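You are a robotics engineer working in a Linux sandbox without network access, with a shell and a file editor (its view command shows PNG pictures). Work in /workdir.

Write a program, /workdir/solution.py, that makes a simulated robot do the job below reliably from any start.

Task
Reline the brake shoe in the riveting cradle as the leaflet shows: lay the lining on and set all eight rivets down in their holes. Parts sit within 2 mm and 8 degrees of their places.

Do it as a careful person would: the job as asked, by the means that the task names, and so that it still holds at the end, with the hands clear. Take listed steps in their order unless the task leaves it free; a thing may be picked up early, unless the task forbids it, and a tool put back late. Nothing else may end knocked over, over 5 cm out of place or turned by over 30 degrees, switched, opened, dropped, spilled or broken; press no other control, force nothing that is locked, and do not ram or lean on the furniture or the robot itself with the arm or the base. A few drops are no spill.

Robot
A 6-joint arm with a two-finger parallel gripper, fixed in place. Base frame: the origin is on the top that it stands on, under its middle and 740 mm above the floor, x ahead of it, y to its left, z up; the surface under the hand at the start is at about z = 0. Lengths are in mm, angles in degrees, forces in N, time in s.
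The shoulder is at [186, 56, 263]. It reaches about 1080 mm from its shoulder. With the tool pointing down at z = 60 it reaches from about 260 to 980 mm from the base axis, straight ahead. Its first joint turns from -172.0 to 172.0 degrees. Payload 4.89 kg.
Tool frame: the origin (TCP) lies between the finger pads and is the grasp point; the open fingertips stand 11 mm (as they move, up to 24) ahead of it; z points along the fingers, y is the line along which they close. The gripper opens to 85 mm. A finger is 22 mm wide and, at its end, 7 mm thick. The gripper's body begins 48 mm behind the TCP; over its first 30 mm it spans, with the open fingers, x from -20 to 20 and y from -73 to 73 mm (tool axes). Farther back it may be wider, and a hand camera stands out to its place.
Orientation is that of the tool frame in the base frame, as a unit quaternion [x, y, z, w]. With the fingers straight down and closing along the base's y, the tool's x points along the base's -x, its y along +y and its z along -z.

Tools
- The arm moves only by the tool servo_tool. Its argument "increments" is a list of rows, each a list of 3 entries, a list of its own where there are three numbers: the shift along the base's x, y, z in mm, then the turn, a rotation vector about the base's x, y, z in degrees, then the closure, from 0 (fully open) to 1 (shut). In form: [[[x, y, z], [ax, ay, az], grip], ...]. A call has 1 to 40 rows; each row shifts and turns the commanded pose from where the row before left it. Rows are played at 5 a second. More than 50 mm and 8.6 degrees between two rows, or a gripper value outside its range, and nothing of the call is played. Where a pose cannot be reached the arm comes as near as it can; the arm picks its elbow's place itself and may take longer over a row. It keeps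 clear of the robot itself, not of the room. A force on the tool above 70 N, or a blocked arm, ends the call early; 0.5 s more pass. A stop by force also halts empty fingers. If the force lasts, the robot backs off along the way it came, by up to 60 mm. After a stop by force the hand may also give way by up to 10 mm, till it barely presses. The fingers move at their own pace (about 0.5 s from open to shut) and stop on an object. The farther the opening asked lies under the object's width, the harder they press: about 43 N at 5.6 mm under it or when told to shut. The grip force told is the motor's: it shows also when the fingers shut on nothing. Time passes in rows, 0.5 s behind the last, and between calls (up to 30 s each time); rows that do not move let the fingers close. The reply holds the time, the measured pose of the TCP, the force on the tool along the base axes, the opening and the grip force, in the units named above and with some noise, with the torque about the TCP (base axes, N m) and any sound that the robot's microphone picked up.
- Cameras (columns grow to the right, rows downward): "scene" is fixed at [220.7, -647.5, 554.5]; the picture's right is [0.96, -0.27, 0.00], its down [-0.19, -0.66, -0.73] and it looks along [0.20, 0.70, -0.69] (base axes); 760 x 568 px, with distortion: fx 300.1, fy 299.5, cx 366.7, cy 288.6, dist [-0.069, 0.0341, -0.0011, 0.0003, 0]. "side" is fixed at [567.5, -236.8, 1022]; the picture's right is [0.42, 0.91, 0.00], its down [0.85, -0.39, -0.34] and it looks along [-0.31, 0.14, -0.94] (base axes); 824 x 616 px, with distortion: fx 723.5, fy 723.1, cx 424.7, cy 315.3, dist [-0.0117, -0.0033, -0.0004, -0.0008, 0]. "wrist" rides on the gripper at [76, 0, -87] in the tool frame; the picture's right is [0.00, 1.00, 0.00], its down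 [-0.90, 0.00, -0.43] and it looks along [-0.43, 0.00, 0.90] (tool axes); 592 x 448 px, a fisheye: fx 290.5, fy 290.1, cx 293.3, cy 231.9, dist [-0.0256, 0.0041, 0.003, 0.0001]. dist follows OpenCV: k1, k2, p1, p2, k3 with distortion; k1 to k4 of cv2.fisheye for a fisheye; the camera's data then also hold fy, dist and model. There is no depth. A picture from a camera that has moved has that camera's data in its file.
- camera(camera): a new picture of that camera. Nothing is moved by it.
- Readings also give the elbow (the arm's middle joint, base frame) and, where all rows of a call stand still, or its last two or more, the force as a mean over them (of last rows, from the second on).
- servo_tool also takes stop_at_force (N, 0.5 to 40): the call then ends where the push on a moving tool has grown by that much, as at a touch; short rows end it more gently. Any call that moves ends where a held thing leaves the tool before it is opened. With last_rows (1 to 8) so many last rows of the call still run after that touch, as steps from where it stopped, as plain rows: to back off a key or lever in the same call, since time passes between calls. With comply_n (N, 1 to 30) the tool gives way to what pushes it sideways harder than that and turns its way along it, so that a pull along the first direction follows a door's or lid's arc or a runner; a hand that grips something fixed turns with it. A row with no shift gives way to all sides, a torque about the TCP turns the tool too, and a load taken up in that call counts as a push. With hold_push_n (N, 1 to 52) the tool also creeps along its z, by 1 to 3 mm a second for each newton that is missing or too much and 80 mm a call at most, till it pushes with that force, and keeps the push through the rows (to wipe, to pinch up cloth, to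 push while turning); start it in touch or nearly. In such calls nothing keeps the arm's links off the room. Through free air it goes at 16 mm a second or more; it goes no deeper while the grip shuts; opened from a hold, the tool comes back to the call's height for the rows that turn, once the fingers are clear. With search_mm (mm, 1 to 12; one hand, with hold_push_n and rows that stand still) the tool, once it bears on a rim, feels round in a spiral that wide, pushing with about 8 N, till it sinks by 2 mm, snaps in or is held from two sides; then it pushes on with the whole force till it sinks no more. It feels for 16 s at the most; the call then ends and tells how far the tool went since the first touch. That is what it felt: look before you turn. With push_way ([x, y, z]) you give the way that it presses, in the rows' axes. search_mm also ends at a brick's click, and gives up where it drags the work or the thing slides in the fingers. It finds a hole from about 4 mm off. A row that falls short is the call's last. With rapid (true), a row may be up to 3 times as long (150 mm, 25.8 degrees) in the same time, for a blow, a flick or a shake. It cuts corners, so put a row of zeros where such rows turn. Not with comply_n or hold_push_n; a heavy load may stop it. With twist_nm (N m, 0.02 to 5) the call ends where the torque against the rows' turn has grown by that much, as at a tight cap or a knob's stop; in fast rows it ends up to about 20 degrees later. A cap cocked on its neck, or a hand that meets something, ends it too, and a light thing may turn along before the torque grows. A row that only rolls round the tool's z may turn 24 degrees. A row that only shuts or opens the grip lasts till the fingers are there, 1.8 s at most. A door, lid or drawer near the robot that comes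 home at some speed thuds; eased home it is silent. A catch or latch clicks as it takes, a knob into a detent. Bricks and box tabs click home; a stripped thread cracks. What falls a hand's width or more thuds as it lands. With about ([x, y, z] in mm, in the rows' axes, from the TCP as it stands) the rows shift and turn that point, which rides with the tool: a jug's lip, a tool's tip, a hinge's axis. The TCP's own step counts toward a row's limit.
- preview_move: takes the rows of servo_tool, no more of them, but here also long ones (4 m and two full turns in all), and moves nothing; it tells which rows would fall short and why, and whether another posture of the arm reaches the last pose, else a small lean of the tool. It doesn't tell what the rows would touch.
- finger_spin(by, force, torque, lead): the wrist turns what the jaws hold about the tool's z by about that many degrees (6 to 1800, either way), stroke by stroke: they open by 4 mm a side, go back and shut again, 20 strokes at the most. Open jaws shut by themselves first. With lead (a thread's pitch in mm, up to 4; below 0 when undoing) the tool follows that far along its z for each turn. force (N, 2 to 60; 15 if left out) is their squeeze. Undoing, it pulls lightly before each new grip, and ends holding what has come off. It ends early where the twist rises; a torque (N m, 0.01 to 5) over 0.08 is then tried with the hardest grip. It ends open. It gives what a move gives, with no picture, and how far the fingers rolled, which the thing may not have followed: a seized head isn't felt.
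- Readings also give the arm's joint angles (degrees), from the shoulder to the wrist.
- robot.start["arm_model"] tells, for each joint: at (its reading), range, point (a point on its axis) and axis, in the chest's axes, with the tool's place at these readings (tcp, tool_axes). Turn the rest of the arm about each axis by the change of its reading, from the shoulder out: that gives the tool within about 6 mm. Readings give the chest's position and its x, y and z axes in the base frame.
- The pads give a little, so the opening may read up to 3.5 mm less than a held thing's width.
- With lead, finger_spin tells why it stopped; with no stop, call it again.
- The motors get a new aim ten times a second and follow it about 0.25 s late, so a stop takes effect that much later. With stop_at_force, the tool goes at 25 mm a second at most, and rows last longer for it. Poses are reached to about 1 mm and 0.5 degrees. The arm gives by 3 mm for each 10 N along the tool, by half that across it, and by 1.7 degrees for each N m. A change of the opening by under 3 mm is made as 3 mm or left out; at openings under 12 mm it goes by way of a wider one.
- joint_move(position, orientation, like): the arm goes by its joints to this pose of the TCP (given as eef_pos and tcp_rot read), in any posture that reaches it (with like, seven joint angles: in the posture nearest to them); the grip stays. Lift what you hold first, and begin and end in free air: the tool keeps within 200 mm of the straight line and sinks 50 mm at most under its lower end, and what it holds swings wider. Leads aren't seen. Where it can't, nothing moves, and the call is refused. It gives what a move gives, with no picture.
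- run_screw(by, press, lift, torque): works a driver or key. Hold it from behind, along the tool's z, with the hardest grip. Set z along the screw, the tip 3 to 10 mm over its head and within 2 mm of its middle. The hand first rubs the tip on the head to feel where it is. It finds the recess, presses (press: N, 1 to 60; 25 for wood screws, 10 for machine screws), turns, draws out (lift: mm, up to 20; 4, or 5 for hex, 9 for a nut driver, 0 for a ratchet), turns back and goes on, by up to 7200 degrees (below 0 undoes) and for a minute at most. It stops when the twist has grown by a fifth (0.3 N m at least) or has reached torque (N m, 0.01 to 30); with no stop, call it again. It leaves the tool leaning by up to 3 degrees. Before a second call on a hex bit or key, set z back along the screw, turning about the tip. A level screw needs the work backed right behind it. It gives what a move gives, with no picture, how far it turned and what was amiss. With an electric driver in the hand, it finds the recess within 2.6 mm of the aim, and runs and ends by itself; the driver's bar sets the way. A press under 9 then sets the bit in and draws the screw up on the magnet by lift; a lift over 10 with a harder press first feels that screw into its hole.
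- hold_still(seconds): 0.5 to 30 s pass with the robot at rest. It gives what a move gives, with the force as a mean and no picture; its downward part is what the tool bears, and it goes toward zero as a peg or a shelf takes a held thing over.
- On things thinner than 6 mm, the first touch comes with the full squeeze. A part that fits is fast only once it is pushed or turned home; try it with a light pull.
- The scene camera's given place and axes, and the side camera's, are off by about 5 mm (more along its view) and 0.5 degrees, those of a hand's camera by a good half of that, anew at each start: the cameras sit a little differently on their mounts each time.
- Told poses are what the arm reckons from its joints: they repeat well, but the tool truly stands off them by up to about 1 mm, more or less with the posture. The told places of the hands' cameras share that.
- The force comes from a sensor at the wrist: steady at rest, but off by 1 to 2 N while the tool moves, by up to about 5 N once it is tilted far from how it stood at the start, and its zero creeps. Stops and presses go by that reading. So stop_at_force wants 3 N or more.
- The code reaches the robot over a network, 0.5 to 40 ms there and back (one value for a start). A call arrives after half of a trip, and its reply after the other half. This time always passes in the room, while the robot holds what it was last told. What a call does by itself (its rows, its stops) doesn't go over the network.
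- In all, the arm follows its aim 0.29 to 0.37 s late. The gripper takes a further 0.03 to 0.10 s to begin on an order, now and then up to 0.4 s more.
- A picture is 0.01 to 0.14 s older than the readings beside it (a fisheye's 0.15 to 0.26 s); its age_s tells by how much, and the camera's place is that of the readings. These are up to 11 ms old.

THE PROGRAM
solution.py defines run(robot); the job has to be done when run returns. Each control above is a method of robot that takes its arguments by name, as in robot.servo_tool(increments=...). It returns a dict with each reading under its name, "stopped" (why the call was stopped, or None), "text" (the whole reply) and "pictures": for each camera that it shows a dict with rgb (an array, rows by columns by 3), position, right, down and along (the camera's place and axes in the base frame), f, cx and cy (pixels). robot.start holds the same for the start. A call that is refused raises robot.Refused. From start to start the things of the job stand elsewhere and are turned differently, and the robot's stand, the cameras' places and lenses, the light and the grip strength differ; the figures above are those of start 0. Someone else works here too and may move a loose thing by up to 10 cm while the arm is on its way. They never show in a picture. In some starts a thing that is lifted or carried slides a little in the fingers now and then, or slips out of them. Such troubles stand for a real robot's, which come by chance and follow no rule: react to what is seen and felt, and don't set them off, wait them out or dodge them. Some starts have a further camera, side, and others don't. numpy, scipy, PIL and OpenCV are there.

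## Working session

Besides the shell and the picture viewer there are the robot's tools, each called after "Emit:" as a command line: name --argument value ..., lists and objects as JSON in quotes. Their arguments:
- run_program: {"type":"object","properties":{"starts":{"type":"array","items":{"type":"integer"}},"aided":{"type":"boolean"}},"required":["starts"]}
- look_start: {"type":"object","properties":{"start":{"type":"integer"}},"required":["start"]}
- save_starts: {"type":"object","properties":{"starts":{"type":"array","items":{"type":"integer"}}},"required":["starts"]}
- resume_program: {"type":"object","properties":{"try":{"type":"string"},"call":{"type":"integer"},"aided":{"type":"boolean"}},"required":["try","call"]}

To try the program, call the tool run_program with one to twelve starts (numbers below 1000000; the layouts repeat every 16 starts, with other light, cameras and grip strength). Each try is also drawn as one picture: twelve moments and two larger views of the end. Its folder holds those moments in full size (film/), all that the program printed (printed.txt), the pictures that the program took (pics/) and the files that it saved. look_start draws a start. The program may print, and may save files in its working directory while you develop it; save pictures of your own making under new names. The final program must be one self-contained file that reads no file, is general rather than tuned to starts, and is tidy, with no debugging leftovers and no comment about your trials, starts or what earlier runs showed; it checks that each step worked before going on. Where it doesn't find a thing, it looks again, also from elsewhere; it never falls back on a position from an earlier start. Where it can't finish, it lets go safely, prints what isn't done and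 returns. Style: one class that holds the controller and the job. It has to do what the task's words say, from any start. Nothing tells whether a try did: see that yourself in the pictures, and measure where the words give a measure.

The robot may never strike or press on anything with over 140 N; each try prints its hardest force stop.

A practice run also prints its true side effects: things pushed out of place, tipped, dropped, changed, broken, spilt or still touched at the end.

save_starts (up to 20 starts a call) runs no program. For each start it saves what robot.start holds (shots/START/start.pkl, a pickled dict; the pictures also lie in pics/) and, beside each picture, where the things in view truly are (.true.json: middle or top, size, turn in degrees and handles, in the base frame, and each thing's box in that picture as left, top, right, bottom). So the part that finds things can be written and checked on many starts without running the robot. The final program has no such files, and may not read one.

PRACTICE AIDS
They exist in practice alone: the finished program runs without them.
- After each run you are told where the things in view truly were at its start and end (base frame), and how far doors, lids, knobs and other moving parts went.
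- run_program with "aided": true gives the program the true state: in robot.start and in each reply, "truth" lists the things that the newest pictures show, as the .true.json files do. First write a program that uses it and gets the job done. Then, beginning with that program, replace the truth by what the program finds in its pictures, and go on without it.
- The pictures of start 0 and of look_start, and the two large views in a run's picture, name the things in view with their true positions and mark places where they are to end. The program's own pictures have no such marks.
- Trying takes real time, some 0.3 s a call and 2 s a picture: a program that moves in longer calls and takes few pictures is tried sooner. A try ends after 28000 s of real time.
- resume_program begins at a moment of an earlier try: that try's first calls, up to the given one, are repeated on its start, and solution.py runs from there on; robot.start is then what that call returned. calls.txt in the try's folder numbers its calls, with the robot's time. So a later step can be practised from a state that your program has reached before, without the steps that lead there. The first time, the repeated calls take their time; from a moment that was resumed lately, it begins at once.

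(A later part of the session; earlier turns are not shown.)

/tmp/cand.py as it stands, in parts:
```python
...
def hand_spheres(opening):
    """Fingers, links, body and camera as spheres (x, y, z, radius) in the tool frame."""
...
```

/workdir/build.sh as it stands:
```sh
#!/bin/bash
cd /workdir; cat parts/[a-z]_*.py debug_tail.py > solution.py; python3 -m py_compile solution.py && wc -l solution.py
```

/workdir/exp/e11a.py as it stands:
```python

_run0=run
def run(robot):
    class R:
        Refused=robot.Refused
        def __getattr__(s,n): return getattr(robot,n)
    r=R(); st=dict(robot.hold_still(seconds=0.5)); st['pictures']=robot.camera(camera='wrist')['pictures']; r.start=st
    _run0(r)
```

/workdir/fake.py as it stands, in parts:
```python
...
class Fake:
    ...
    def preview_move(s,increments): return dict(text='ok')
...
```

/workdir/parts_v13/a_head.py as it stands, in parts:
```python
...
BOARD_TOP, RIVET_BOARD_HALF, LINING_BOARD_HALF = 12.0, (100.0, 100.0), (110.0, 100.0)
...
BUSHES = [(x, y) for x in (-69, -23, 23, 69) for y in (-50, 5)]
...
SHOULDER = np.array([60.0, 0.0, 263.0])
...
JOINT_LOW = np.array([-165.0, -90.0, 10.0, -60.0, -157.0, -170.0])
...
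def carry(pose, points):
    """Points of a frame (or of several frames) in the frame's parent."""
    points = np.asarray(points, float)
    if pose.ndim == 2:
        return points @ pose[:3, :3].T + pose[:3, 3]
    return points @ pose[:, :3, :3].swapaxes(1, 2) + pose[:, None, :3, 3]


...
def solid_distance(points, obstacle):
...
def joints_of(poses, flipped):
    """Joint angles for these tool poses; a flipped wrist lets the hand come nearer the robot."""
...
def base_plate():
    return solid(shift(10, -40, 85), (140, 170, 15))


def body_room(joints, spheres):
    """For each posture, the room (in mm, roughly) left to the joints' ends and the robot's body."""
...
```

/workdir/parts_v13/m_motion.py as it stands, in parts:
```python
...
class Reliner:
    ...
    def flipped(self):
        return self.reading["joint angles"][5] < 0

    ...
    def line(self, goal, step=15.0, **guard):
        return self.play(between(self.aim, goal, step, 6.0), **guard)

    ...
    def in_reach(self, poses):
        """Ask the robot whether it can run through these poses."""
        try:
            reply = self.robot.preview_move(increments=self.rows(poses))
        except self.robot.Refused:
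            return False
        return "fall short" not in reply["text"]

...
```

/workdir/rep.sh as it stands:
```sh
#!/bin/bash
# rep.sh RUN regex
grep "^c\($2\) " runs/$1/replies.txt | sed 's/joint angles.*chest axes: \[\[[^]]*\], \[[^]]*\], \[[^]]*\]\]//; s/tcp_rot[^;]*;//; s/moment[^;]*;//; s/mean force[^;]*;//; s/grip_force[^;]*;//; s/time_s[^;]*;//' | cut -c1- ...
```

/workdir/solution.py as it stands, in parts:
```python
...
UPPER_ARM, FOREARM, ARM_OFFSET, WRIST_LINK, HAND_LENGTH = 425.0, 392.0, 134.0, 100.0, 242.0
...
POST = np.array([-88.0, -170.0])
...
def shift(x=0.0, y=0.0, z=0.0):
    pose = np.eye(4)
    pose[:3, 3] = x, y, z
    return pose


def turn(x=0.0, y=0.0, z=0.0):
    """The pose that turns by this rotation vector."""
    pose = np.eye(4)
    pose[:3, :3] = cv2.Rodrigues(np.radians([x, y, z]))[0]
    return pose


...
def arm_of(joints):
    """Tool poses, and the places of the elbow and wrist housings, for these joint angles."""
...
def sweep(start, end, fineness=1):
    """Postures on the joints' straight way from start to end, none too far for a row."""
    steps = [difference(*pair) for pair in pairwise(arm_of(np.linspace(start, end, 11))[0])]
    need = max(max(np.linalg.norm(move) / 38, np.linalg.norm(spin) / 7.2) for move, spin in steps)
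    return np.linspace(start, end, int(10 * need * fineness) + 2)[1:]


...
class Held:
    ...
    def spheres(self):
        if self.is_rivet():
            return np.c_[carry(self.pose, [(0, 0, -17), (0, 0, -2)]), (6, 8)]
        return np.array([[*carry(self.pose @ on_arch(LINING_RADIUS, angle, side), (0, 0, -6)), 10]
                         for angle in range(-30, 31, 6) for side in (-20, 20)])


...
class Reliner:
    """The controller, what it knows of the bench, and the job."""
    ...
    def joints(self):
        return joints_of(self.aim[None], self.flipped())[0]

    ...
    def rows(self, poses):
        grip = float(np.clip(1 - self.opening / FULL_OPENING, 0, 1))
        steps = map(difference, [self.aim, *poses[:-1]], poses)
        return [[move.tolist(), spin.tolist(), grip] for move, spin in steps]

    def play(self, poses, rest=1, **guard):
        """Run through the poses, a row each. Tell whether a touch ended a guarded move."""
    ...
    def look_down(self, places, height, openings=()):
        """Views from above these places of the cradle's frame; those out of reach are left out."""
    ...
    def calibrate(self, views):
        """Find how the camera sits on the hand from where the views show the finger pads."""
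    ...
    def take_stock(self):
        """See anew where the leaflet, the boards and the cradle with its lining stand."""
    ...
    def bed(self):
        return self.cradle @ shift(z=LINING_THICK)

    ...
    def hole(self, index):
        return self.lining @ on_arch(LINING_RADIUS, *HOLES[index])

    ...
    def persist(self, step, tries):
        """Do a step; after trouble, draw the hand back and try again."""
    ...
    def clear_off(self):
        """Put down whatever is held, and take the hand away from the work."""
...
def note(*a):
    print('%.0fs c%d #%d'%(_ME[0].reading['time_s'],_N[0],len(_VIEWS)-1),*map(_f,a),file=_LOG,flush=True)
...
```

```bash
cd /workdir && grep -n "POST" parts/*.py; cat > exp/e12.py <<'E'

import re
def _probe(self):
    self.leaflet=shift(2000,0,0)@turn(z=-90)
    def posture(first,reach,height,pitch=0,fifth=90,sixth=-90):
        h=height-263; elbow=np.arccos((reach**2+h**2-UPPER_ARM**2-FOREARM**2)/(2*UPPER_ARM*FOREARM))
        second=np.arctan2(reach,h)-np.arctan2(FOREARM*np.sin(elbow),UPPER_ARM+FOREARM*np.cos(elbow))
        return np.array([first,np.degrees(second),np.degrees(elbow),np.degrees(second+elbow)+pitch,fifth,sixth])
    for height in (400,520,680):
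      for reach in (400,360,330,300,260,220,180,150,135,125,115,105,95):
        j=posture(-70,reach,height)
        if j[2]>157: continue
        try: self.play(arm_of(sweep(self.joints(),j))[0])
        except Trouble as t: print('no',reach,height,t); continue
        js=np.array([posture(f,reach,height) for f in np.linspace(-72.5,-170,40)])
        t=self.robot.preview_move(increments=self.rows(arm_of(js)[0]))['text']
        m=re.search(r'row (\d+)',t) if 'fall short' in t else None
        k=int(m.group(1))-1 if m else None
        P,E,W,_=arm_of(js)
        d=np.linalg.norm(W[...,:2]-POST,axis=-1); dh=np.linalg.norm(P[:,:2,3]-POST,axis=-1)
        if m: print(height,reach,'first',js[k,0].round(1),'wrists',d[k].round(),'before',d[max(k-1,0)].round(),'hand',dh[k].round(),'end',W[k,0].round(),t[:60])
        else: print(height,reach,'free; min',d.min(0).round(),dh.min().round())
Reliner.run=_probe
E
./build.sh; cat exp/e12.py >> solution.py
```

```text
parts/a_head.py:39:POST = np.array([-88.0, -170.0])
parts/a_head.py:239:    post = np.linalg.norm(elbows[..., :2] - POST, axis=-1).min(1) - 110
2026 solution.py
```

Emit:
resume_program --try "052_start129" --call 4

```text
start 129: the program ran to its end; ended at 56 s after 78 calls; force stops 0; side effects: none; picture: runs/056_start129/film.png
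truly, at the start (base frame, mm): new brake lining middle [305.0, 244.0, 32.0], turned -83.0 degrees; brass rivet middle [225.0, -244.0, 22.0], turned -47.0 degrees; brass rivet middle [419.0, 35.0, 10.0], turned -69.0 degrees; brass rivet middle [260.0, -400.0, 22.0], turned -161.0 degrees; brass rivet middle [330.0, -275.0, 22.0], turned -81.0 degrees; brass rivet middle [209.0, -93.0, 10.0], turned 3.0 degrees; brass rivet middle [337.0, -320.0, 22.0], turned -81.0 degrees; brass rivet middle [185.0, -226.0, 10.0], turned 51.0 degrees; brass rivet middle [375.0, -288.0, 22.0], turned -79.0 degrees; relining leaflet middle [569.0, -15.0, 133.0], turned -93.0 degrees; riveting cradle middle [310.0, -25.0, 49.0], turned -90.0 degrees; rivet board middle [329.0, -298.0, 10.0], turned -81.0 degrees
truly, at the end (base frame, mm): new brake lining middle [305.0, 244.0, 32.0], turned -83.0 degrees; brass rivet middle [225.0, -244.0, 22.0], turned -47.0 degrees; brass rivet middle [419.0, 35.0, 10.0], turned -69.0 degrees; brass rivet middle [260.0, -400.0, 22.0], turned -161.0 degrees; brass rivet middle [330.0, -275.0, 22.0], turned -81.0 degrees; brass rivet middle [209.0, -93.0, 10.0], turned 3.0 degrees; brass rivet middle [337.0, -320.0, 22.0], turned -81.0 degrees; brass rivet middle [185.0, -226.0, 10.0], turned 51.0 degrees; brass rivet middle [375.0, -288.0, 22.0], turned -79.0 degrees; riveting cradle middle [310.0, -25.0, 49.0], turned -90.0 degrees
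: row 26, 27, 28, 29, 30, 31, 32, 33, 34, 35
520 105 first -135.0 wrists [121. 130. 169.] before [120. 135. 176.] hand 120.0 end [-14. -74. 520.] would fall short: row 26, 27, 28, 29, 30, 31, 32, 33, 34, 35
520 95 first -135.0 wrists [131. 140. 176.] before [130. 144. 183.] hand 122.0 end [ -7. -67. 520.] would fall short: row 26, 27, 28, 29, 30, 31, 32, 33, 34, 35
680 400 first -115.0 wrists [194. 224. 269.] before [200. 232. 278.] hand 345.0 end [-109. -363.  680.] would fall short: row 18, 19, 20, 21, 22, 23, 24, 25, 26, 27
680 360 first -117.5 wrists [150. 185. 234.] before [156. 193. 243.] hand 305.0 end [-106. -319.  680.] would fall short: row 19, 20, 21, 22, 23, 24, 25, 26, 27, 28
680 330 first -112.5 wrists [137. 181. 236.] before [144. 190. 246.] hand 298.0 end [ -66. -305.  680.] would fall short: row 17, 18, 19, 20, 21, 22, 23, 24, 25, 26
680 300 first -110.0 wrists [121. 173. 233.] before [130. 183. 243.] hand 287.0 end [ -43. -282.  680.] would fall short: row 16, 17, 18, 19, 20, 21, 22, 23, 24, 25
680 260 first -107.5 wrists [105. 166. 230.] before [114. 176. 240.] hand 271.0 end [ -18. -248.  680.] would fall short: row 15, 16, 17, 18, 19, 20, 21, 22, 23, 24
680 220 first -110.0 wrists [ 82. 148. 215.] before [ 91. 158. 224.] hand 241.0 end [ -15. -207.  680.] would fall short: row 16, 17, 18, 19, 20, 21, 22, 23, 24, 25
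680 180 first -112.5 wrists [ 79. 143. 208.] before [ 86. 151. 217.] hand 216.0 end [  -9. -166.  680.] would fall short: row 17, 18, 19, 20, 21, 22, 23, 24, 25, 26
680 150 first -115.0 wrists [ 91. 145. 207.] before [ 96. 153. 215.] hand 199.0 end [  -3. -136.  680.] would fall short: row 18, 19, 20, 21, 22, 23, 24, 25, 26, 27
680 135 first -122.5 wrists [ 94. 134. 189.] before [ 96. 140. 197.] hand 168.0 end [ -13. -114.  680.] would fall short: row 21, 22, 23, 24, 25, 26, 27, 32, 33, 34
680 125 first -132.5 wrists [100. 118. 163.] before [100. 123. 171.] hand 128.0 end [-24. -92. 680.] would fall short: row 25, 26, 27, 28, 29, 30, 31, 32, 33, 34
680 115 first -135.0 wrists [111. 121. 162.] before [110. 126. 169.] hand 119.0 end [-21. -81. 680.] would fall short: row 26, 27, 28, 29, 30, 31, 32, 33, 34, 35
680 105 first -135.0 wrists [121. 130. 169.] before [120. 135. 176.] hand 120.0 end [-14. -74. 680.] would fall short: row 26, 27, 28, 29, 30, 31, 32, 33, 34, 35
680 95 first -135.0 wrists [131. 140. 176.] before [130. 144. 183.] hand 122.0 end [ -7. -67. 680.] would fall short: row 26, 27, 28, 29, 30, 31, 32, 33, 34, 35
```

```bash
cd /workdir && cut -c1-120 runs/056_start129/printed.txt; grep preview runs/056_start129/replies.txt | sed 's/.*(row/(row/' | cut -c1-110 | head -45; sed -n 225,245p parts/a_head.py
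```

```text
400 400 first -112.5 wrists [200. 232. 278.] before [206. 241. 287.] hand 353.0 end [ -93. -370.  400.] would fall short
400 360 first -115.0 wrists [156. 193. 243.] before [163. 202. 252.] hand 313.0 end [ -92. -326.  400.] would fall short
400 330 first -117.5 wrists [123. 163. 217.] before [129. 172. 227.] hand 282.0 end [ -92. -293.  400.] would fall short
400 300 first -112.5 wrists [112. 163. 223.] before [121. 173. 233.] hand 278.0 end [ -55. -277.  400.] would fall short
400 260 first -107.5 wrists [105. 166. 230.] before [114. 176. 240.] hand 271.0 end [ -18. -248.  400.] would fall short
400 220 first -110.0 wrists [ 82. 148. 215.] before [ 91. 158. 224.] hand 241.0 end [ -15. -207.  400.] would fall short
400 180 first -112.5 wrists [ 79. 143. 208.] before [ 86. 151. 217.] hand 216.0 end [  -9. -166.  400.] would fall short
400 150 first -117.5 wrists [ 87. 138. 199.] before [ 91. 145. 207.] hand 189.0 end [  -9. -133.  400.] would fall short
400 135 first -125.0 wrists [ 92. 127. 181.] before [ 94. 134. 189.] hand 158.0 end [ -17. -111.  400.] would fall short
400 125 first -135.0 wrists [101. 112. 155.] before [100. 118. 163.] hand 118.0 end [-28. -88. 400.] would fall short: r
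400 115 first -135.0 wrists [111. 121. 162.] before [110. 126. 169.] hand 119.0 end [-21. -81. 400.] would fall short: r
400 105 first -135.0 wrists [121. 130. 169.] before [120. 135. 176.] hand 120.0 end [-14. -74. 400.] would fall short: r
400 95 first -135.0 wrists [131. 140. 176.] before [130. 144. 183.] hand 122.0 end [ -7. -67. 400.] would fall short: ro
520 400 first -115.0 wrists [194. 224. 269.] before [200. 232. 278.] hand 345.0 end [-109. -363.  520.] would fall short
520 360 first -117.5 wrists [150. 185. 234.] before [156. 193. 243.] hand 305.0 end [-106. -319.  520.] would fall short
520 330 first -115.0 wrists [129. 172. 227.] before [137. 181. 236.] hand 290.0 end [ -79. -299.  520.] would fall short
520 300 first -110.0 wrists [121. 173. 233.] before [130. 183. 243.] hand 287.0 end [ -43. -282.  520.] would fall short
520 260 first -107.5 wrists [105. 166. 230.] before [114. 176. 240.] hand 271.0 end [ -18. -248.  520.] would fall short
520 220 first -110.0 wrists [ 82. 148. 215.] before [ 91. 158. 224.] hand 241.0 end [ -15. -207.  520.] would fall short
520 180 first -112.5 wrists [ 79. 143. 208.] before [ 86. 151. 217.] hand 216.0 end [  -9. -166.  520.] would fall short
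520 150 first -115.0 wrists [ 91. 145. 207.] before [ 96. 153. 215.] hand 199.0 end [  -3. -136.  520.] would fall short
520 135 first -122.5 wrists [ 94. 134. 189.] before [ 96. 140. 197.] hand 168.0 end [ -13. -114.  520.] would fall short
520 125 first -135.0 wrists [101. 112. 155.] before [100. 118. 163.] hand 118.0 end [-28. -88. 520.] would fall short: r
520 115 first -135.0 wrists [111. 121. 162.] before [110. 126. 169.] hand 119.0 end [-21. -81. 520.] would fall short: r
520 105 first -135.0 wrists [121. 130. 169.] before [120. 135. 176.] hand 120.0 end [-14. -74. 520.] would fall short: r
520 95 first -135.0 wrists [131. 140. 176.] before [130. 144. 183.] hand 122.0 end [ -7. -67. 520.] would fall short: ro
680 400 first -115.0 wrists [194. 224. 269.] before [200. 232. 278.] hand 345.0 end [-109. -363.  680.] would fall short
680 360 first -117.5 wrists [150. 185. 234.] before [156. 193. 243.] hand 305.0 end [-106. -319.  680.] would fall short
680 330 first -112.5 wrists [137. 181. 236.] before [144. 190. 246.] hand 298.0 end [ -66. -305.  680.] would fall short
680 300 first -110.0 wrists [121. 173. 233.] before [130. 183. 243.] hand 287.0 end [ -43. -282.  680.] would fall short
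680 260 first -107.5 wrists [105. 166. 230.] before [114. 176. 240.] hand 271.0 end [ -18. -248.  680.] would fall short
680 220 first -110.0 wrists [ 82. 148. 215.] before [ 91. 158. 224.] hand 241.0 end [ -15. -207.  680.] would fall short
680 180 first -112.5 wrists [ 79. 143. 208.] before [ 86. 151. 217.] hand 216.0 end [  -9. -166.  680.] would fall short
680 150 first -115.0 wrists [ 91. 145. 207.] before [ 96. 153. 215.] hand 199.0 end [  -3. -136.  680.] would fall short
680 135 first -122.5 wrists [ 94. 134. 189.] before [ 96. 140. 197.] hand 168.0 end [ -13. -114.  680.] would fall short
680 125 first -132.5 wrists [100. 118. 163.] before [100. 123. 171.] hand 128.0 end [-24. -92. 680.] would fall short: r
680 115 first -135.0 wrists [111. 121. 162.] before [110. 126. 169.] hand 119.0 end [-21. -81. 680.] would fall short: r
680 105 first -135.0 wrists [121. 130. 169.] before [120. 135. 176.] hand 120.0 end [-14. -74. 680.] would fall short: r
680 95 first -135.0 wrists [131. 140. 176.] before [130. 144. 183.] hand 122.0 end [ -7. -67. 680.] would fall short: ro
(row 17: the arm would meet the robot's body; short by 8.0 mm and 1.0 degrees; no clear posture reaches the la
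(row 18: the arm would meet the robot's body; short by 4.0 mm and 0.0 degrees; no clear posture reaches the la
(row 19: the arm would meet the robot's body; short by 20.0 mm and 2.0 degrees; no clear posture reaches the l
(row 17: the arm would meet the robot's body; short by 18.0 mm and 2.0 degrees; no clear posture reaches the l
(row 15: the arm would meet the robot's body; short by 9.0 mm and 1.0 degrees; no clear posture reaches the la
(row 16: the arm would meet the robot's body; short by 15.0 mm and 2.0 degrees; no clear posture reaches the l
(row 17: the arm would meet the robot's body; short by 13.0 mm and 2.0 degrees; no clear posture reaches the l
(row 19: the arm would meet the robot's body; short by 11.0 mm and 2.0 degrees; no clear posture reaches the l
(row 22: the arm would meet the robot's body; short by 12.0 mm and 3.0 degrees; no clear posture reaches the l
(row 26: the arm would meet the robot's body; short by 11.0 mm and 3.0 degrees; no clear posture reaches the l
(row 26: the arm would meet the robot's body; short by 11.0 mm and 3.0 degrees; no clear posture reaches the l
(row 26: the arm would meet the robot's body; short by 11.0 mm and 3.0 degrees; no clear posture reaches the l
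(row 26: the arm would meet the robot's body; short by 5.0 mm and 1.0 degrees; no clear posture reaches the la
(row 18: the arm would meet the robot's body; short by 4.0 mm and 0.0 degrees; no clear posture reaches the la
(row 19: the arm would meet the robot's body; short by 21.0 mm and 2.0 degrees; no clear posture reaches the l
(row 18: the arm would meet the robot's body; short by 20.0 mm and 2.0 degrees; no clear posture reaches the l
(row 16: the arm would meet the robot's body; short by 15.0 mm and 2.0 degrees; no clear posture reaches the l
(row 15: the arm would meet the robot's body; short by 12.0 mm and 2.0 degrees; no clear posture reaches the l
(row 16: the arm would meet the robot's body; short by 14.0 mm and 2.0 degrees; no clear posture reaches the l
(row 17: the arm would meet the robot's body; short by 14.0 mm and 3.0 degrees; no clear posture reaches the l
(row 18: the arm would meet the robot's body; short by 3.0 mm and 1.0 degrees; no clear posture reaches the la
(row 21: the arm would meet the robot's body; short by 9.0 mm and 2.0 degrees; no clear posture reaches the la
(row 26: the arm would meet the robot's body; short by 11.0 mm and 3.0 degrees; no clear posture reaches the l
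(row 26: the arm would meet the robot's body; short by 11.0 mm and 2.0 degrees; no clear posture reaches the l
(row 26: the arm would meet the robot's body; short by 11.0 mm and 3.0 degrees; no clear posture reaches the l
(row 26: the arm would meet the robot's body; short by 5.0 mm and 1.0 degrees; no clear posture reaches the la
(row 18: the arm would meet the robot's body; short by 4.0 mm and 0.0 degrees; another posture of the arm reac
(row 19: the arm would meet the robot's body; short by 21.0 mm and 2.0 degrees; another posture of the arm rea
(row 17: the arm would meet the robot's body; short by 10.0 mm and 1.0 degrees; another posture of the arm rea
(row 16: the arm would meet the robot's body; short by 18.0 mm and 2.0 degrees; another posture of the arm rea
(row 15: the arm would meet the robot's body; short by 12.0 mm and 2.0 degrees; another posture of the arm rea
(row 16: the arm would meet the robot's body; short by 13.0 mm and 2.0 degrees; another posture of the arm rea
(row 17: the arm would meet the robot's body; short by 14.0 mm and 2.0 degrees; another posture of the arm rea
(row 18: the arm would meet the robot's body; short by 3.0 mm and 1.0 degrees; no clear posture reaches the la
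(row 21: the arm would meet the robot's body; short by 10.0 mm and 2.0 degrees; no clear posture reaches the l
(row 25: the arm would meet the robot's body; short by 9.0 mm and 2.0 degrees; no clear posture reaches the la
(row 26: the arm would meet the robot's body; short by 11.0 mm and 2.0 degrees; no clear posture reaches the l
(row 26: the arm would meet the robot's body; short by 11.0 mm and 3.0 degrees; no clear posture reaches the l
(row 26: the arm would meet the robot's body; short by 5.0 mm and 1.0 degrees; no clear posture reaches the la


def body_room(joints, spheres):
    """For each posture, the room (in mm, roughly) left to the joints' ends and the robot's body."""
    poses, elbows, _, axis = arm_of(joints)
    points = carry(poses, spheres[:, :3])
    offset = points - SHOULDER
    along = (offset * axis[:, None]).sum(-1)
    radial = np.linalg.norm(offset - along[..., None] * axis[:, None], axis=-1)
    housing = np.hypot(np.maximum(along - 205, 0), np.maximum(radial - 62, 0)) - 27
    column = np.hypot(offset[..., 0], offset[..., 1]) - 88
    plate = solid_distance(points, base_plate()) - 5
    bulk = np.where(spheres[:, 3] > 20, spheres[:, 3] - 12, spheres[:, 3])
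    hand = np.minimum(np.minimum(housing, column) - bulk, plate - spheres[:, 3]).min(1)
    post = np.linalg.norm(elbows[..., :2] - POST, axis=-1).min(1) - 110
    ends = 5 * np.minimum(joints - JOINT_LOW, JOINT_HIGH - joints).min(1)
    return np.minimum(np.minimum(hand, post), ends)


def sweep(start, end, fineness=1):
    """Postures on the joints' straight way from start to end, none too far for a row."""
```

```bash
cd /workdir && python3 - <<'E'
p='parts/a_head.py'
s=open(p).read()
old=s[s.index('    poses, elbows, _, axis = arm_of(joints)\n    points = carry(poses, spheres'):s.index('    ends = 5 * np.minimum(joints - JOINT_LOW')]
new='''    poses, elbows, wrists, axis = arm_of(joints)
    points = carry(poses, spheres[:, :3])
    offset = points - SHOULDER
    along = (offset * axis[:, None]).sum(-1)
    radial = np.linalg.norm(offset - along[..., None] * axis[:, None], axis=-1)
    housing = np.hypot(np.maximum(along - 205, 0), np.maximum(radial - 62, 0)) - 27
    columns = np.minimum(np.hypot(offset[..., 0], offset[..., 1]) - 88,
                         np.linalg.norm(points[..., :2] - POST, axis=-1) - 80)
    plate = solid_distance(points, base_plate()) - 5
    bulk = np.where(spheres[:, 3] > 20, spheres[:, 3] - 12, spheres[:, 3])
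    hand = np.minimum(np.minimum(housing, columns) - bulk, plate - spheres[:, 3]).min(1)
    arm = np.hstack([elbows, np.linspace(elbows[:, 0], wrists[:, 0], 7, axis=1), wrists])
    post = np.linalg.norm(arm[..., :2] - POST, axis=-1).min(1) - 110
'''
open(p,'w').write(s.replace(old,new))
E
cat > exp/e13.py <<'E'

def _resume(self):
    self.cradle=shift(310,-25,98)@turn(z=-90); self.lining=self.bed(); self.lining_laid=True
    self.leaflet=shift(569,-15,0)@turn(z=-93)@shift(y=-76.5)
    self.boards=[(shift(329,-298)@turn(z=-81),RIVET_BOARD_HALF,BUSHES),(shift(325,246)@turn(z=-83),LINING_BOARD_HALF,())]
    self.depot=shift(305,244,52)@turn(z=-83)
    self.seated=[i!=5 for i in range(8)]
    H=int(np.argmin([np.linalg.norm(self.hole(i)[:2,3]-(326,-99)) for i in range(8)])); self.seated=[i!=H for i in range(8)]
    note('joints',self.reading['joint angles'],'model',self.joints(),'body',body_room(self.joints()[None],self.bulk()))
    self.persist(lambda:(self.calibrate(self.look_down(((270, -20), (0, -20), (-250, -20)), 400, (60, 35, 20))),self.take_stock()),3)
    self.doubts=[np.array([102,-220,10.])]
    try: self.persist(partial(self.place_rivet,H),16)
    except Trouble as t: print('stopped',t)
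    self.clear_off(); print(self.seated)
Reliner.run=_resume
E
./build.sh; cat exp/e13.py exp/e11a.py >> solution.py
```

```text
2028 solution.py
```

Emit:
resume_program --try "052_start129" --call 423

```text
start 129: the program ran to its end; ended at 602 s after 131 calls; force stops 0; side effects: none; picture: runs/057_start129/film.png
truly, at the start (base frame, mm): new brake lining middle [305.0, 244.0, 32.0], turned -83.0 degrees; brass rivet middle [225.0, -244.0, 22.0], turned -47.0 degrees; brass rivet middle [419.0, 35.0, 10.0], turned -69.0 degrees; brass rivet middle [260.0, -400.0, 22.0], turned -161.0 degrees; brass rivet middle [330.0, -275.0, 22.0], turned -81.0 degrees; brass rivet middle [209.0, -93.0, 10.0], turned 3.0 degrees; brass rivet middle [337.0, -320.0, 22.0], turned -81.0 degrees; brass rivet middle [185.0, -226.0, 10.0], turned 51.0 degrees; brass rivet middle [375.0, -288.0, 22.0], turned -79.0 degrees; relining leaflet middle [569.0, -15.0, 133.0], turned -93.0 degrees; riveting cradle middle [310.0, -25.0, 49.0], turned -90.0 degrees; rivet board middle [329.0, -298.0, 10.0], turned -81.0 degrees
truly, at the end (base frame, mm): new brake lining middle [310.0, -24.0, 89.0], turned -90.0 degrees; brass rivet middle [294.0, 1.0, 92.0], turned -11.0 degrees; brass rivet middle [326.0, 1.0, 92.0], turned -79.0 degrees; brass rivet middle [326.0, 49.0, 76.0], turned -78.0 degrees; brass rivet middle [326.0, -50.0, 92.0], turned -56.0 degrees; brass rivet middle [294.0, -50.0, 92.0], turned 57.0 degrees; brass rivet middle [294.0, 49.0, 76.0], turned 31.0 degrees; brass rivet middle [102.0, -220.0, 6.0], turned 77.0 degrees; brass rivet middle [294.0, -99.0, 77.0], turned -54.0 degrees; rivet board middle [329.0, -298.0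, 10.0], turned -81.0 degrees; riveting cradle middle [310.0, -25.0, 49.0], turned -90.0 degrees
^^^^^^^^^^^^^^^^^^^^^^^^^^^^^^^^^^^^^^^^^^^^^^^^^^^^^^^^^^^^^^^^^^^^^^^^^^^^^^^^^^^^^^^^^^^^^
  File "solution.py", line 1945, in persist
    return step()
  File "solution.py", line 2038, in <lambda>
    self.persist(lambda:(self.calibrate(self.look_down(((270, -20), (0, -20), (-250, -20)), 400, (60, 35, 20))),self.take_stock()),3)
                         ~~~~~~~~~~~~~~^^^^^^^^^^^^^^^^^^^^^^^^^^^^^^^^^^^^^^^^^^^^^^^^^^^^^^^^^^^^^^^^^^^^^^^^
  File "solution.py", line 1344, in calibrate
    raise Trouble("the finger pads are not made out")
<run_path>.Trouble: the finger pads are not made out
```

```bash
cd /workdir && cut -c1-200 runs/057_start129/notes.txt | head -120; cat runs/057_start129/printed.txt
```

```text
584s c0 #-1 joints (-145.90 -25.60 0.00 151.30 109.20 79.60 -141.90) model [-146.0 -25.6 151.3 109.2 79.6 -142.0] body [-46.0]
584s c1 #-1 way refused False [-62.3 -9.1 118.0 109.0 90.0 -62.3] 1.93
584s c2 #-1 way refused False [-58.7 -5.2 116.0 104.5 100.2 -58.1] 6.29
584s c3 #-1 way refused False [-66.8 -12.9 120.4 112.3 79.0 -66.4] 7.27
584s c4 #-1 way refused False [-61.1 -12.3 120.6 108.3 90.0 -81.1] 9.08
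584s c5 #-1 way refused False [-64.5 -6.8 116.1 109.3 90.0 -44.5] 9.29
584s c6 #-1 way refused False [-61.2 -16.3 123.5 107.1 90.0 -101.2] 10.35
584s c7 #-1 way refused False [-60.9 -3.2 112.8 109.7 90.0 -60.9] 11.24
584s c8 #-1 way refused False [-67.4 -5.5 115.0 109.5 90.0 -27.4] 12.35
584s c9 #-1 way refused False [-57.6 0.5 110.5 104.5 100.1 -57.0] 13.22
584s c10 #-1 way refused False [-66.3 -15.2 121.0 106.6 78.0 -86.2] 14.35
584s c11 #-1 way refused False [-62.8 -20.8 126.4 105.5 90.0 -122.8] 14.63
584s c12 #-1 way refused False [-53.1 -5.8 120.3 107.1 112.9 -71.6] 15.76
584s c13 #-1 way refused False [-56.3 -14.2 125.3 112.5 101.9 -96.5] 15.82
584s c14 #-1 way refused False [-65.7 -0.9 110.8 99.0 95.2 -25.2] 16.27
584s c14 #-1 TROUBLE the arm finds no free way
584s c15 #-1 way refused False [-30.6 -29.2 130.8 101.6 90.0 -30.6] 2.46
584s c16 #-1 way refused False [-27.7 -23.2 127.8 94.0 95.5 -27.2] 6.81
584s c17 #-1 way refused False [-27.5 -21.8 127.0 105.1 90.0 -27.5] 8.89
584s c18 #-1 way refused False [-32.1 -36.6 133.9 104.7 80.6 -51.4] 10.42
584s c19 #-1 way refused False [-35.7 -29.5 130.9 101.4 90.0 -15.7] 11.27
584s c20 #-1 way refused False [-22.9 -32.7 132.3 99.6 90.0 -62.9] 12.49
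584s c21 #-1 way refused False [-41.2 -31.1 131.6 100.5 90.0 -1.2] 12.78
584s c22 #-1 way refused False [-25.2 -16.3 123.5 96.3 95.1 -24.7] 13.28
584s c23 #-1 way refused False [-26.2 -30.3 131.3 101.0 90.0 -46.2] 14.16
584s c24 #-1 way refused False [-41.1 -25.5 128.7 91.3 90.2 -1.1] 16.67
584s c25 #-1 way refused False [-25.6 -17.5 125.4 86.0 100.1 -23.7] 16.75
584s c26 #-1 way refused False [-34.7 -35.7 134.1 108.4 83.2 -34.1] 16.80
584s c27 #-1 way refused False [-20.9 -36.5 133.7 97.2 90.0 -80.9] 16.83
584s c28 #-1 way refused False [-17.3 -27.3 131.1 97.2 100.1 -56.7] 17.97
584s c28 #-1 TROUBLE the arm finds no free way
584s c29 #-1 way refused False [15.6 -16.3 123.5 107.2 90.0 15.6] 3.23
584s c30 #-1 way refused False [14.4 -12.0 120.2 96.6 87.0 14.1] 7.51
584s c31 #-1 way refused False [17.2 -20.2 127.1 118.4 93.5 16.9] 8.67
584s c32 #-1 way refused False [17.9 -9.9 118.7 108.8 90.0 17.9] 11.08
584s c33 #-1 way refused False [13.5 -7.5 117.4 86.5 84.6 12.3] 11.40
584s c34 #-1 way refused False [23.8 -13.4 121.4 108.0 90.0 -16.2] 11.77
584s c35 #-1 way refused False [8.0 -23.6 127.9 104.4 90.0 48.0] 12.10
584s c36 #-1 way refused False [16.6 -5.9 115.2 97.8 86.6 16.3] 14.36
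584s c37 #-1 way refused False [19.5 -13.5 122.6 120.4 94.0 19.1] 14.96
584s c38 #-1 way refused False [25.0 -8.4 117.3 97.3 93.1 -14.7] 15.67
584s c39 #-1 way refused False [4.0 -21.2 127.2 97.3 81.7 43.4] 15.91
584s c40 #-1 way refused False [22.2 -18.3 125.9 119.1 86.4 -17.4] 17.74
584s c41 #-1 way refused False [11.4 -16.7 123.7 107.0 90.0 51.4] 17.78
584s c42 #-1 way refused False [15.7 -1.7 112.2 87.3 83.7 14.4] 18.10
584s c42 #-1 TROUBLE the arm finds no free way
584s c42 #-1 pads 0.00 [0.0 0.0 0.0]
584s c42 #-1 TROUBLE the finger pads are not made out
591s c43 #-1 TROUBLE the arm fell short of its aim
591s c44 #-1 way refused False [-62.3 -9.1 118.0 109.0 90.0 -62.3] 1.93
591s c45 #-1 way refused False [-58.7 -5.2 116.0 104.5 100.2 -58.1] 6.29
591s c46 #-1 way refused False [-66.8 -12.9 120.4 112.3 79.0 -66.4] 7.27
591s c47 #-1 way refused False [-61.1 -12.3 120.6 108.3 90.0 -81.1] 9.08
591s c48 #-1 way refused False [-64.5 -6.8 116.1 109.3 90.0 -44.5] 9.29
591s c49 #-1 way refused False [-61.2 -16.3 123.5 107.1 90.0 -101.2] 10.35
591s c50 #-1 way refused False [-60.9 -3.2 112.8 109.7 90.0 -60.9] 11.24
591s c51 #-1 way refused False [-67.4 -5.5 115.0 109.5 90.0 -27.4] 12.35
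591s c52 #-1 way refused False [-57.6 0.5 110.5 104.5 100.1 -57.0] 13.22
591s c53 #-1 way refused False [-66.3 -15.2 121.0 106.6 78.0 -86.2] 14.35
591s c54 #-1 way refused False [-62.8 -20.8 126.4 105.5 90.0 -122.8] 14.63
591s c55 #-1 way refused False [-53.1 -5.8 120.3 107.1 112.9 -71.6] 15.76
591s c56 #-1 way refused False [-56.3 -14.2 125.3 112.5 101.9 -96.5] 15.82
591s c57 #-1 way refused False [-65.7 -0.9 110.8 99.0 95.2 -25.2] 16.27
591s c57 #-1 TROUBLE the arm finds no free way
591s c58 #-1 way refused False [-30.6 -29.2 130.8 101.6 90.0 -30.6] 2.46
591s c59 #-1 way refused False [-27.7 -23.2 127.8 94.0 95.5 -27.2] 6.81
591s c60 #-1 way refused False [-27.5 -21.8 127.0 105.1 90.0 -27.5] 8.89
591s c61 #-1 way refused False [-32.1 -36.6 133.9 104.7 80.6 -51.4] 10.42
591s c62 #-1 way refused False [-35.7 -29.5 130.9 101.4 90.0 -15.7] 11.27
591s c63 #-1 way refused False [-22.9 -32.7 132.3 99.6 90.0 -62.9] 12.49
591s c64 #-1 way refused False [-41.2 -31.1 131.6 100.5 90.0 -1.2] 12.78
591s c65 #-1 way refused False [-25.2 -16.3 123.5 96.3 95.1 -24.7] 13.28
591s c66 #-1 way refused False [-26.2 -30.3 131.3 101.0 90.0 -46.2] 14.16
591s c67 #-1 way refused False [-41.1 -25.5 128.7 91.3 90.2 -1.1] 16.67
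591s c68 #-1 way refused False [-25.6 -17.5 125.4 86.0 100.1 -23.7] 16.75
591s c69 #-1 way refused False [-34.7 -35.7 134.1 108.4 83.2 -34.1] 16.80
591s c70 #-1 way refused False [-20.9 -36.5 133.7 97.2 90.0 -80.9] 16.83
591s c71 #-1 way refused False [-17.3 -27.3 131.1 97.2 100.1 -56.7] 17.97
591s c71 #-1 TROUBLE the arm finds no free way
591s c72 #-1 way refused False [15.6 -16.3 123.5 107.2 90.0 15.6] 3.23
591s c73 #-1 way refused False [14.4 -12.0 120.2 96.6 87.0 14.1] 7.51
591s c74 #-1 way refused False [17.2 -20.2 127.1 118.4 93.5 16.9] 8.67
591s c75 #-1 way refused False [17.9 -9.9 118.7 108.8 90.0 17.9] 11.08
591s c76 #-1 way refused False [13.5 -7.5 117.4 86.5 84.6 12.3] 11.40
591s c77 #-1 way refused False [23.8 -13.4 121.4 108.0 90.0 -16.2] 11.77
591s c78 #-1 way refused False [8.0 -23.6 127.9 104.4 90.0 48.0] 12.10
591s c79 #-1 way refused False [16.6 -5.9 115.2 97.8 86.6 16.3] 14.36
591s c80 #-1 way refused False [19.5 -13.5 122.6 120.4 94.0 19.1] 14.96
591s c81 #-1 way refused False [25.0 -8.4 117.3 97.3 93.1 -14.7] 15.67
591s c82 #-1 way refused False [4.0 -21.2 127.2 97.3 81.7 43.4] 15.91
591s c83 #-1 way refused False [22.2 -18.3 125.9 119.1 86.4 -17.4] 17.74
591s c84 #-1 way refused False [11.4 -16.7 123.7 107.0 90.0 51.4] 17.78
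591s c85 #-1 way refused False [15.7 -1.7 112.2 87.3 83.7 14.4] 18.10
591s c85 #-1 TROUBLE the arm finds no free way
591s c85 #-1 pads 0.00 [0.0 0.0 0.0]
591s c85 #-1 TROUBLE the finger pads are not made out
596s c86 #-1 TROUBLE the arm fell short of its aim
596s c87 #-1 way refused False [-62.3 -9.1 118.0 109.0 90.0 -62.3] 1.93
596s c88 #-1 way refused False [-58.7 -5.2 116.0 104.5 100.2 -58.1] 6.29
596s c89 #-1 way refused False [-66.8 -12.9 120.4 112.3 79.0 -66.4] 7.27
596s c90 #-1 way refused False [-61.1 -12.3 120.6 108.3 90.0 -81.1] 9.08
596s c91 #-1 way refused False [-64.5 -6.8 116.1 109.3 90.0 -44.5] 9.29
596s c92 #-1 way refused False [-61.2 -16.3 123.5 107.1 90.0 -101.2] 10.35
596s c93 #-1 way refused False [-60.9 -3.2 112.8 109.7 90.0 -60.9] 11.24
596s c94 #-1 way refused False [-67.4 -5.5 115.0 109.5 90.0 -27.4] 12.35
596s c95 #-1 way refused False [-57.6 0.5 110.5 104.5 100.1 -57.0] 13.22
596s c96 #-1 way refused False [-66.3 -15.2 121.0 106.6 78.0 -86.2] 14.35
596s c97 #-1 way refused False [-62.8 -20.8 126.4 105.5 90.0 -122.8] 14.63
596s c98 #-1 way refused False [-53.1 -5.8 120.3 107.1 112.9 -71.6] 15.76
596s c99 #-1 way refused False [-56.3 -14.2 125.3 112.5 101.9 -96.5] 15.82
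596s c100 #-1 way refused False [-65.7 -0.9 110.8 99.0 95.2 -25.2] 16.27
596s c100 #-1 TROUBLE the arm finds no free way
596s c101 #-1 way refused False [-30.6 -29.2 130.8 101.6 90.0 -30.6] 2.46
596s c102 #-1 way refused False [-27.7 -23.2 127.8 94.0 95.5 -27.2] 6.81
596s c103 #-1 way refused False [-27.5 -21.8 127.0 105.1 90.0 -27.5] 8.89
596s c104 #-1 way refused False [-32.1 -36.6 133.9 104.7 80.6 -51.4] 10.42
596s c105 #-1 way refused False [-35.7 -29.5 130.9 101.4 90.0 -15.7] 11.27
596s c106 #-1 way refused False [-22.9 -32.7 132.3 99.6 90.0 -62.9] 12.49
596s c107 #-1 way refused False [-41.2 -31.1 131.6 100.5 90.0 -1.2] 12.78
596s c108 #-1 way refused False [-25.2 -16.3 123.5 96.3 95.1 -24.7] 13.28
^^^^^^^^^^^^^^^^^^^^^^^^^^^^^^^^^^^^^^^^^^^^^^^^^^^^^^^^^^^^^^^^^^^^^^^^^^^^^^^^^^^^^^^^^^^^^
  File "solution.py", line 1945, in persist
    return step()
  File "solution.py", line 2038, in <lambda>
    self.persist(lambda:(self.calibrate(self.look_down(((270, -20), (0, -20), (-250, -20)), 400, (60, 35, 20))),self.take_stock()),3)
                         ~~~~~~~~~~~~~~^^^^^^^^^^^^^^^^^^^^^^^^^^^^^^^^^^^^^^^^^^^^^^^^^^^^^^^^^^^^^^^^^^^^^^^^
  File "solution.py", line 1344, in calibrate
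    raise Trouble("the finger pads are not made out")
<run_path>.Trouble: the finger pads are not made out
```

```bash
cd /workdir && grep servo runs/057_start129/replies.txt | sed 's/moment[^;]*;//; s/chest axes: \[\[[^]]*\], \[[^]]*\], \[[^]]*\]\]//' | cut -c1-700; grep -n "def draw_back" -A14 parts/m_motion.py
```

```text
c43 servo_tool 5 [18.0 -18.0 0.0] {} | time_s: 590.7 ; eef_pos: [24.3, -238.6, 161.0] ; tcp_rot: [0.047, 0.985, 0.011, 0.168] ; force: [-0.7, -1.1, 0.9] ;  opening: 22.0 ; grip_force: 0.1 ; joint angles: [-145.9, -25.6, 0.0, 151.3, 109.2, 79.6, -141.9] ; elbow: [215.9, 97.1, 646.0] ; out of reach, approached as far as the arm can: row 1 (row 1: the arm would meet the robot's body; short by 6.0 mm and 0.0 degrees) ; joints allow a turn about the tool's z of: [10.0, -30.0] ; chest position: [0.1, 0.1, 263.2] ; 
c86 servo_tool 5 [18.0 -18.0 0.0] {} | time_s: 596.3 ; eef_pos: [24.3, -238.6, 161.0] ; tcp_rot: [0.047, 0.985, 0.011, 0.168] ; force: [-0.7, -1.2, 0.7] ;  opening: 22.0 ; grip_force: 0.0 ; joint angles: [-145.9, -25.6, 0.0, 151.3, 109.2, 79.6, -141.9] ; elbow: [215.9, 97.1, 646.0] ; out of reach, approached as far as the arm can: row 1 (row 1: the arm would meet the robot's body; short by 6.0 mm and 0.0 degrees) ; joints allow a turn about the tool's z of: [10.0, -30.0] ; chest position: [0.1, 0.1, 263.2] ; 
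c129 servo_tool 5 [18.0 -18.0 0.0] {} | time_s: 601.8 ; eef_pos: [24.3, -238.6, 161.0] ; tcp_rot: [0.047, 0.985, 0.011, 0.168] ; force: [-0.7, -1.2, 0.8] ;  opening: 22.0 ; grip_force: 0.0 ; joint angles: [-145.9, -25.6, 0.0, 151.3, 109.2, 79.6, -141.9] ; elbow: [215.9, 97.1, 646.0] ; out of reach, approached as far as the arm can: row 1 (row 1: the arm would meet the robot's body; short by 6.0 mm and 0.0 degrees) ; joints allow a turn about the tool's z of: [10.0, -30.0] ; chest position: [0.1, 0.1, 263.2] ; 
165:    def draw_back(self):
166-        """Take the hand away from the things, and then from the robot's body, if it is close."""
167-        if not self.held and self.reading["opening"] > RIVET_WIDTHS[0]:
168-            self.opening = max(self.opening, RELEASE_OPENING)
169-        spheres = self.bulk()
170-        self.back_off(spheres)
171-        with suppress(Trouble):
172-            if body_room(self.joints()[None], spheres)[0] < 0:
173-                steps = product((0, -18, 18), repeat=3)
174-                poses = np.array([shift(*step) @ self.aim for step in steps])
175-                body = body_room(joints_of(poses, self.flipped()), spheres)
176-                self.line(poses[np.minimum(body, self.room(poses, spheres)).argmax()], 8)
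177-
178-    def in_reach(self, poses):
179-        """Ask the robot whether it can run through these poses."""
```

```bash
cd /workdir && python3 final.py /tmp/cand.py >/dev/null && cat > t38.py <<'E'
import sys,re; sys.path.insert(0,'/tmp')
from cand import *
from scipy.optimize import least_squares
def posture(first,reach,height,pitch=0,fifth=90,sixth=-90):
    h=height-263; elbow=np.arccos((reach**2+h**2-UPPER_ARM**2-FOREARM**2)/(2*UPPER_ARM*FOREARM))
    second=np.arctan2(reach,h)-np.arctan2(FOREARM*np.sin(elbow),UPPER_ARM+FOREARM*np.cos(elbow))
    return np.array([first,np.degrees(second),np.degrees(elbow),np.degrees(second+elbow)+pitch,fifth,sixth])
L=[l.split() for l in open('runs/056_start129/printed.txt')]
S=[float(re.search(r'short by [\d.]+ mm and ([\d.]+)',l).group(1)) for l in open('runs/056_start129/replies.txt') if 'preview' in l]
J=np.array([posture(float(l[3])+s,int(l[1]),int(l[0])) for l,s in zip(L,S)]+[[-145.9,-25.6,151.3,109.2,79.6,-141.9]])
sp=hand_spheres(85)
P,E,W,_=arm_of(J)
def terms(post):
    f=np.linalg.norm(np.linspace(E[:,0],W[:,0],30,axis=1)[...,:2]-post,axis=-1).min(1)
    w=np.linalg.norm(W[...,:2]-post,axis=-1).min(1)
    h=(np.linalg.norm(carry(P,sp[:,:3])[...,:2]-post,axis=-1)-sp[:,3])
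    return f,w,h.min(1),h.argmin(1)
for j,*t in list(zip(J,*terms(POST)))[:13]+list(zip(J,*terms(POST)))[-1:]: print(j.round(),np.round(t[:3]),sp[t[3]])
E
python3 t38.py
```

```text
[-112.   16.  118.  134.   90.  -90.] [ 75. 202. 282.] [  83.    0. -100.   32.]
[-115.   12.  124.  135.   90.  -90.] [ 62. 156. 236.] [  83.    0. -100.   32.]
[-116.    8.  128.  136.   90.  -90.] [ 60. 128. 208.] [  83.    0. -100.   32.]
[-110.    4.  133.  137.   90.  -90.] [ 79. 119. 197.] [  83.    0. -100.   32.]
[-106.   -1.  138.  137.   90.  -90.] [ 94. 109. 180.] [  83.    0. -100.   32.]
[-108.   -7.  143.  137.   90.  -90.] [ 88.  89. 147.] [  83.    0. -100.   32.]
[-110.  -13.  148.  135.   90.  -90.] [ 85.  85. 115.] [  83.    0. -100.   32.]
[-116.  -19.  152.  132.   90.  -90.] [90. 90. 84.] [  83.    0. -100.   32.]
[-122.  -22.  153.  131.   90.  -90.] [94. 94. 55.] [  83.    0. -100.   32.]
[-132.  -25.  154.  129.   90.  -90.] [100. 100.  15.] [  83.    0. -100.   32.]
[-132.  -27.  155.  128.   90.  -90.] [110. 110.  16.] [  83.    0. -100.   32.]
[-132.  -30.  156.  126.   90.  -90.] [120. 120.  19.] [  83.    0. -100.   32.]
[-134.  -33.  157.  124.   90.  -90.] [131. 131.  18.] [  83.    0. -100.   32.]
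[-146.  -26.  151.  109.   80. -142.] [101.  84.  22.] [   0.    0. -242.   55.]
```

```bash
cd /workdir && python3 - <<'E'
p='parts/a_head.py'
s=open(p).read()
s=s.replace("np.linalg.norm(points[..., :2] - POST, axis=-1) - 80)","np.linalg.norm(points[..., :2] - POST, axis=-1) - 42)")
open(p,'w').write(s)
p='parts/m_motion.py'
s=open(p).read()
old=s[s.index("        with suppress(Trouble):\n            if body_room(self.joints()[None], spheres)[0] < 0:"):s.index("    def in_reach(self, poses):")]
new='''        steps = np.array([shift(*step) for step in product((0, -18, 18), repeat=3)])
        with suppress(Trouble):
            for _ in range(4):
                poses = steps @ self.aim
                body = body_room(joints_of(poses, self.flipped()), spheres)
                if body[0] >= 0:
                    break
                room = np.minimum(body, self.room(poses, spheres))
                better = [poses[index] for index in np.argsort(-room) if room[index] > room[0]]
                self.line(next((pose for pose in better if self.in_reach([pose])), self.aim), 8)

'''
open(p,'w').write(s.replace(old,new))
E
sed -i 's/self.persist(lambda:(self.calibrate/self.draw_back(); self.persist(lambda:(self.calibrate/' exp/e13.py
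./build.sh; cat exp/e13.py exp/e11a.py >> solution.py
```

```text
2032 solution.py
```

Emit:
resume_program --try "052_start129" --call 423

```text
start 129: the program ran to its end; ended at 741 s after 66 calls; force stops 0; side effects: none; picture: runs/058_start129/film.png
truly, at the start (base frame, mm): new brake lining middle [305.0, 244.0, 32.0], turned -83.0 degrees; brass rivet middle [225.0, -244.0, 22.0], turned -47.0 degrees; brass rivet middle [419.0, 35.0, 10.0], turned -69.0 degrees; brass rivet middle [260.0, -400.0, 22.0], turned -161.0 degrees; brass rivet middle [330.0, -275.0, 22.0], turned -81.0 degrees; brass rivet middle [209.0, -93.0, 10.0], turned 3.0 degrees; brass rivet middle [337.0, -320.0, 22.0], turned -81.0 degrees; brass rivet middle [185.0, -226.0, 10.0], turned 51.0 degrees; brass rivet middle [375.0, -288.0, 22.0], turned -79.0 degrees; relining leaflet middle [569.0, -15.0, 133.0], turned -93.0 degrees; riveting cradle middle [310.0, -25.0, 49.0], turned -90.0 degrees; rivet board middle [329.0, -298.0, 10.0], turned -81.0 degrees
truly, at the end (base frame, mm): new brake lining middle [310.0, -24.0, 89.0], turned -90.0 degrees; brass rivet middle [294.0, 1.0, 92.0], turned -11.0 degrees; brass rivet middle [326.0, 1.0, 92.0], turned -79.0 degrees; brass rivet middle [326.0, 49.0, 76.0], turned -78.0 degrees; brass rivet middle [326.0, -50.0, 92.0], turned -56.0 degrees; brass rivet middle [294.0, -50.0, 92.0], turned 57.0 degrees; brass rivet middle [294.0, 49.0, 76.0], turned 31.0 degrees; brass rivet middle [99.0, -240.0, 6.0], turned 76.0 degrees; brass rivet middle [294.0, -99.0, 77.0], turned -54.0 degrees; rivet board middle [329.0, -298.0, 10.0], turned -81.0 degrees; riveting cradle middle [310.0, -25.0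, 49.0], turned -90.0 degrees
stopped the arm finds no free way
[True, True, True, True, True, True, True, False]
```

```bash
cd /workdir && cut -c1-170 runs/058_start129/notes.txt | awk '/way refused/{n++; next} {if(n) print "   ("n" refused)"; n=0; print}' | head -100; cat runs/058_start129/printed.txt; ./rep.sh 058_start129 '[0-9]\|1[0-2]' 260
```

```text
584s c0 #-1 joints (-145.90 -25.60 0.00 151.30 109.20 79.60 -141.90) model [-146.0 -25.6 151.3 109.2 79.6 -142.0] body [-26.3]
599s c15 #2 pads 0.95 [5.9 -3.0 -5.9]
610s c24 #5 leaflet 0.99
610s c24 #5 leaflet fit 0.76 ([4.1 5.9 0.0] [0.0 0.0 0.0])
610s c24 #5 board 1.00 [326.0 -297.0]
610s c24 #5 board 1.00 [322.0 243.0]
610s c24 #5 stock 0.83 1.79 0.09
627s c33 #8 rivets ((0.63 (91 -218 5) 0.10))
627s c33 #8 TROUBLE the arm finds no free way
642s c42 #11 rivets ((0.62 (93 -219 8) 0.20))
642s c42 #11 TROUBLE the arm finds no free way
657s c51 #14 rivets ((0.68 (91 -217 4) 0.10))
657s c51 #14 flip
690s c55 #14 pick [91.2 -217.5 4.4] cost 61.41 lean 36.00 hold 84.61 [-106.3 44.7 111.4 -59.4 -96.1 -8.5] True 30.00
690s c56 #15 match 0.60 [0.7 2.1 0.0] False False
698s c60 #15 load -0.41
   (14 refused)
698s c60 #15 TROUBLE the arm finds no free way
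   (14 refused)
698s c60 #15 TROUBLE the arm finds no free way
   (14 refused)
698s c60 #15 TROUBLE the arm finds no free way
   (14 refused)
698s c60 #15 TROUBLE the arm finds no free way
   (14 refused)
698s c60 #15 TROUBLE the arm finds no free way
   (14 refused)
698s c60 #15 TROUBLE the arm finds no free way
   (14 refused)
698s c60 #15 TROUBLE the arm finds no free way
   (14 refused)
698s c60 #15 TROUBLE the arm finds no free way
   (14 refused)
698s c60 #15 TROUBLE the arm finds no free way
   (14 refused)
698s c60 #15 TROUBLE the arm finds no free way
   (14 refused)
698s c60 #15 TROUBLE the arm finds no free way
   (14 refused)
698s c60 #15 TROUBLE the arm finds no free way
   (14 refused)
698s c60 #15 TROUBLE the arm finds no free way
   (14 refused)
698s c60 #15 TROUBLE the arm finds no free way
   (14 refused)
698s c60 #15 TROUBLE the arm finds no free way
730s c61 #15 stopped: stopped in row 8: the force on the tool changed by as much as was aske | open 21.30 at (98.50 -243.60 27.30)
733s c63 #15 flip
741s c64 #15 TROUBLE the arm fell short of its aim
741s c64 #15 cpu 631.32
stopped the arm finds no free way
[True, True, True, True, True, True, True, False]
c1 preview_move 1 [18.0 0.0 18.0] {} | every row is in reach
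c2 servo_tool 5 [18.0 0.0 18.0] {} |  eef_pos: [41.9, -238.7, 179.0] ;  force: [-1.2, -1.2, 1.0] ;  opening: 84.7 ;  
c3 preview_move 1 [18.0 0.0 0.0] {} | every row is in reach
c4 servo_tool 4 [18.0 0.0 0.0] {} |  eef_pos: [60.6, -238.2, 179.0] ;  force: [-1.5, -0.9, 1.1] ;  opening: 84.7 ;  
c5 preview_move 1 [18.0 0.0 0.0] {} | every row is in reach
c6 servo_tool 4 [18.0 0.0 0.0] {} |  eef_pos: [77.9, -238.1, 178.9] ;  force: [-1.7, -0.7, 1.7] ;  opening: 84.7 ;  
c7 preview_move 16 [287.9 -56.8 134.3] {} | every row is in reach
c8 servo_tool 17 [287.9 -56.8 134.3] {} |  eef_pos: [366.1, -295.3, 312.9] ;  force: [-0.5, -0.5, 0.3] ;   opening: 60.8 ;  
c9 camera 0  {'camera': 'wrist'} | taken
c10 preview_move 9 [0.0 270.0 0.0] {} | every row is in reach
c11 servo_tool 10 [0.0 270.0 0.0] {} |  eef_pos: [366.4, -25.6, 313.3] ;  force: [-0.4, -1.3, 0.3] ;   opening: 35.0 ;  
c12 camera 0  {'camera': 'wrist'} | taken
```

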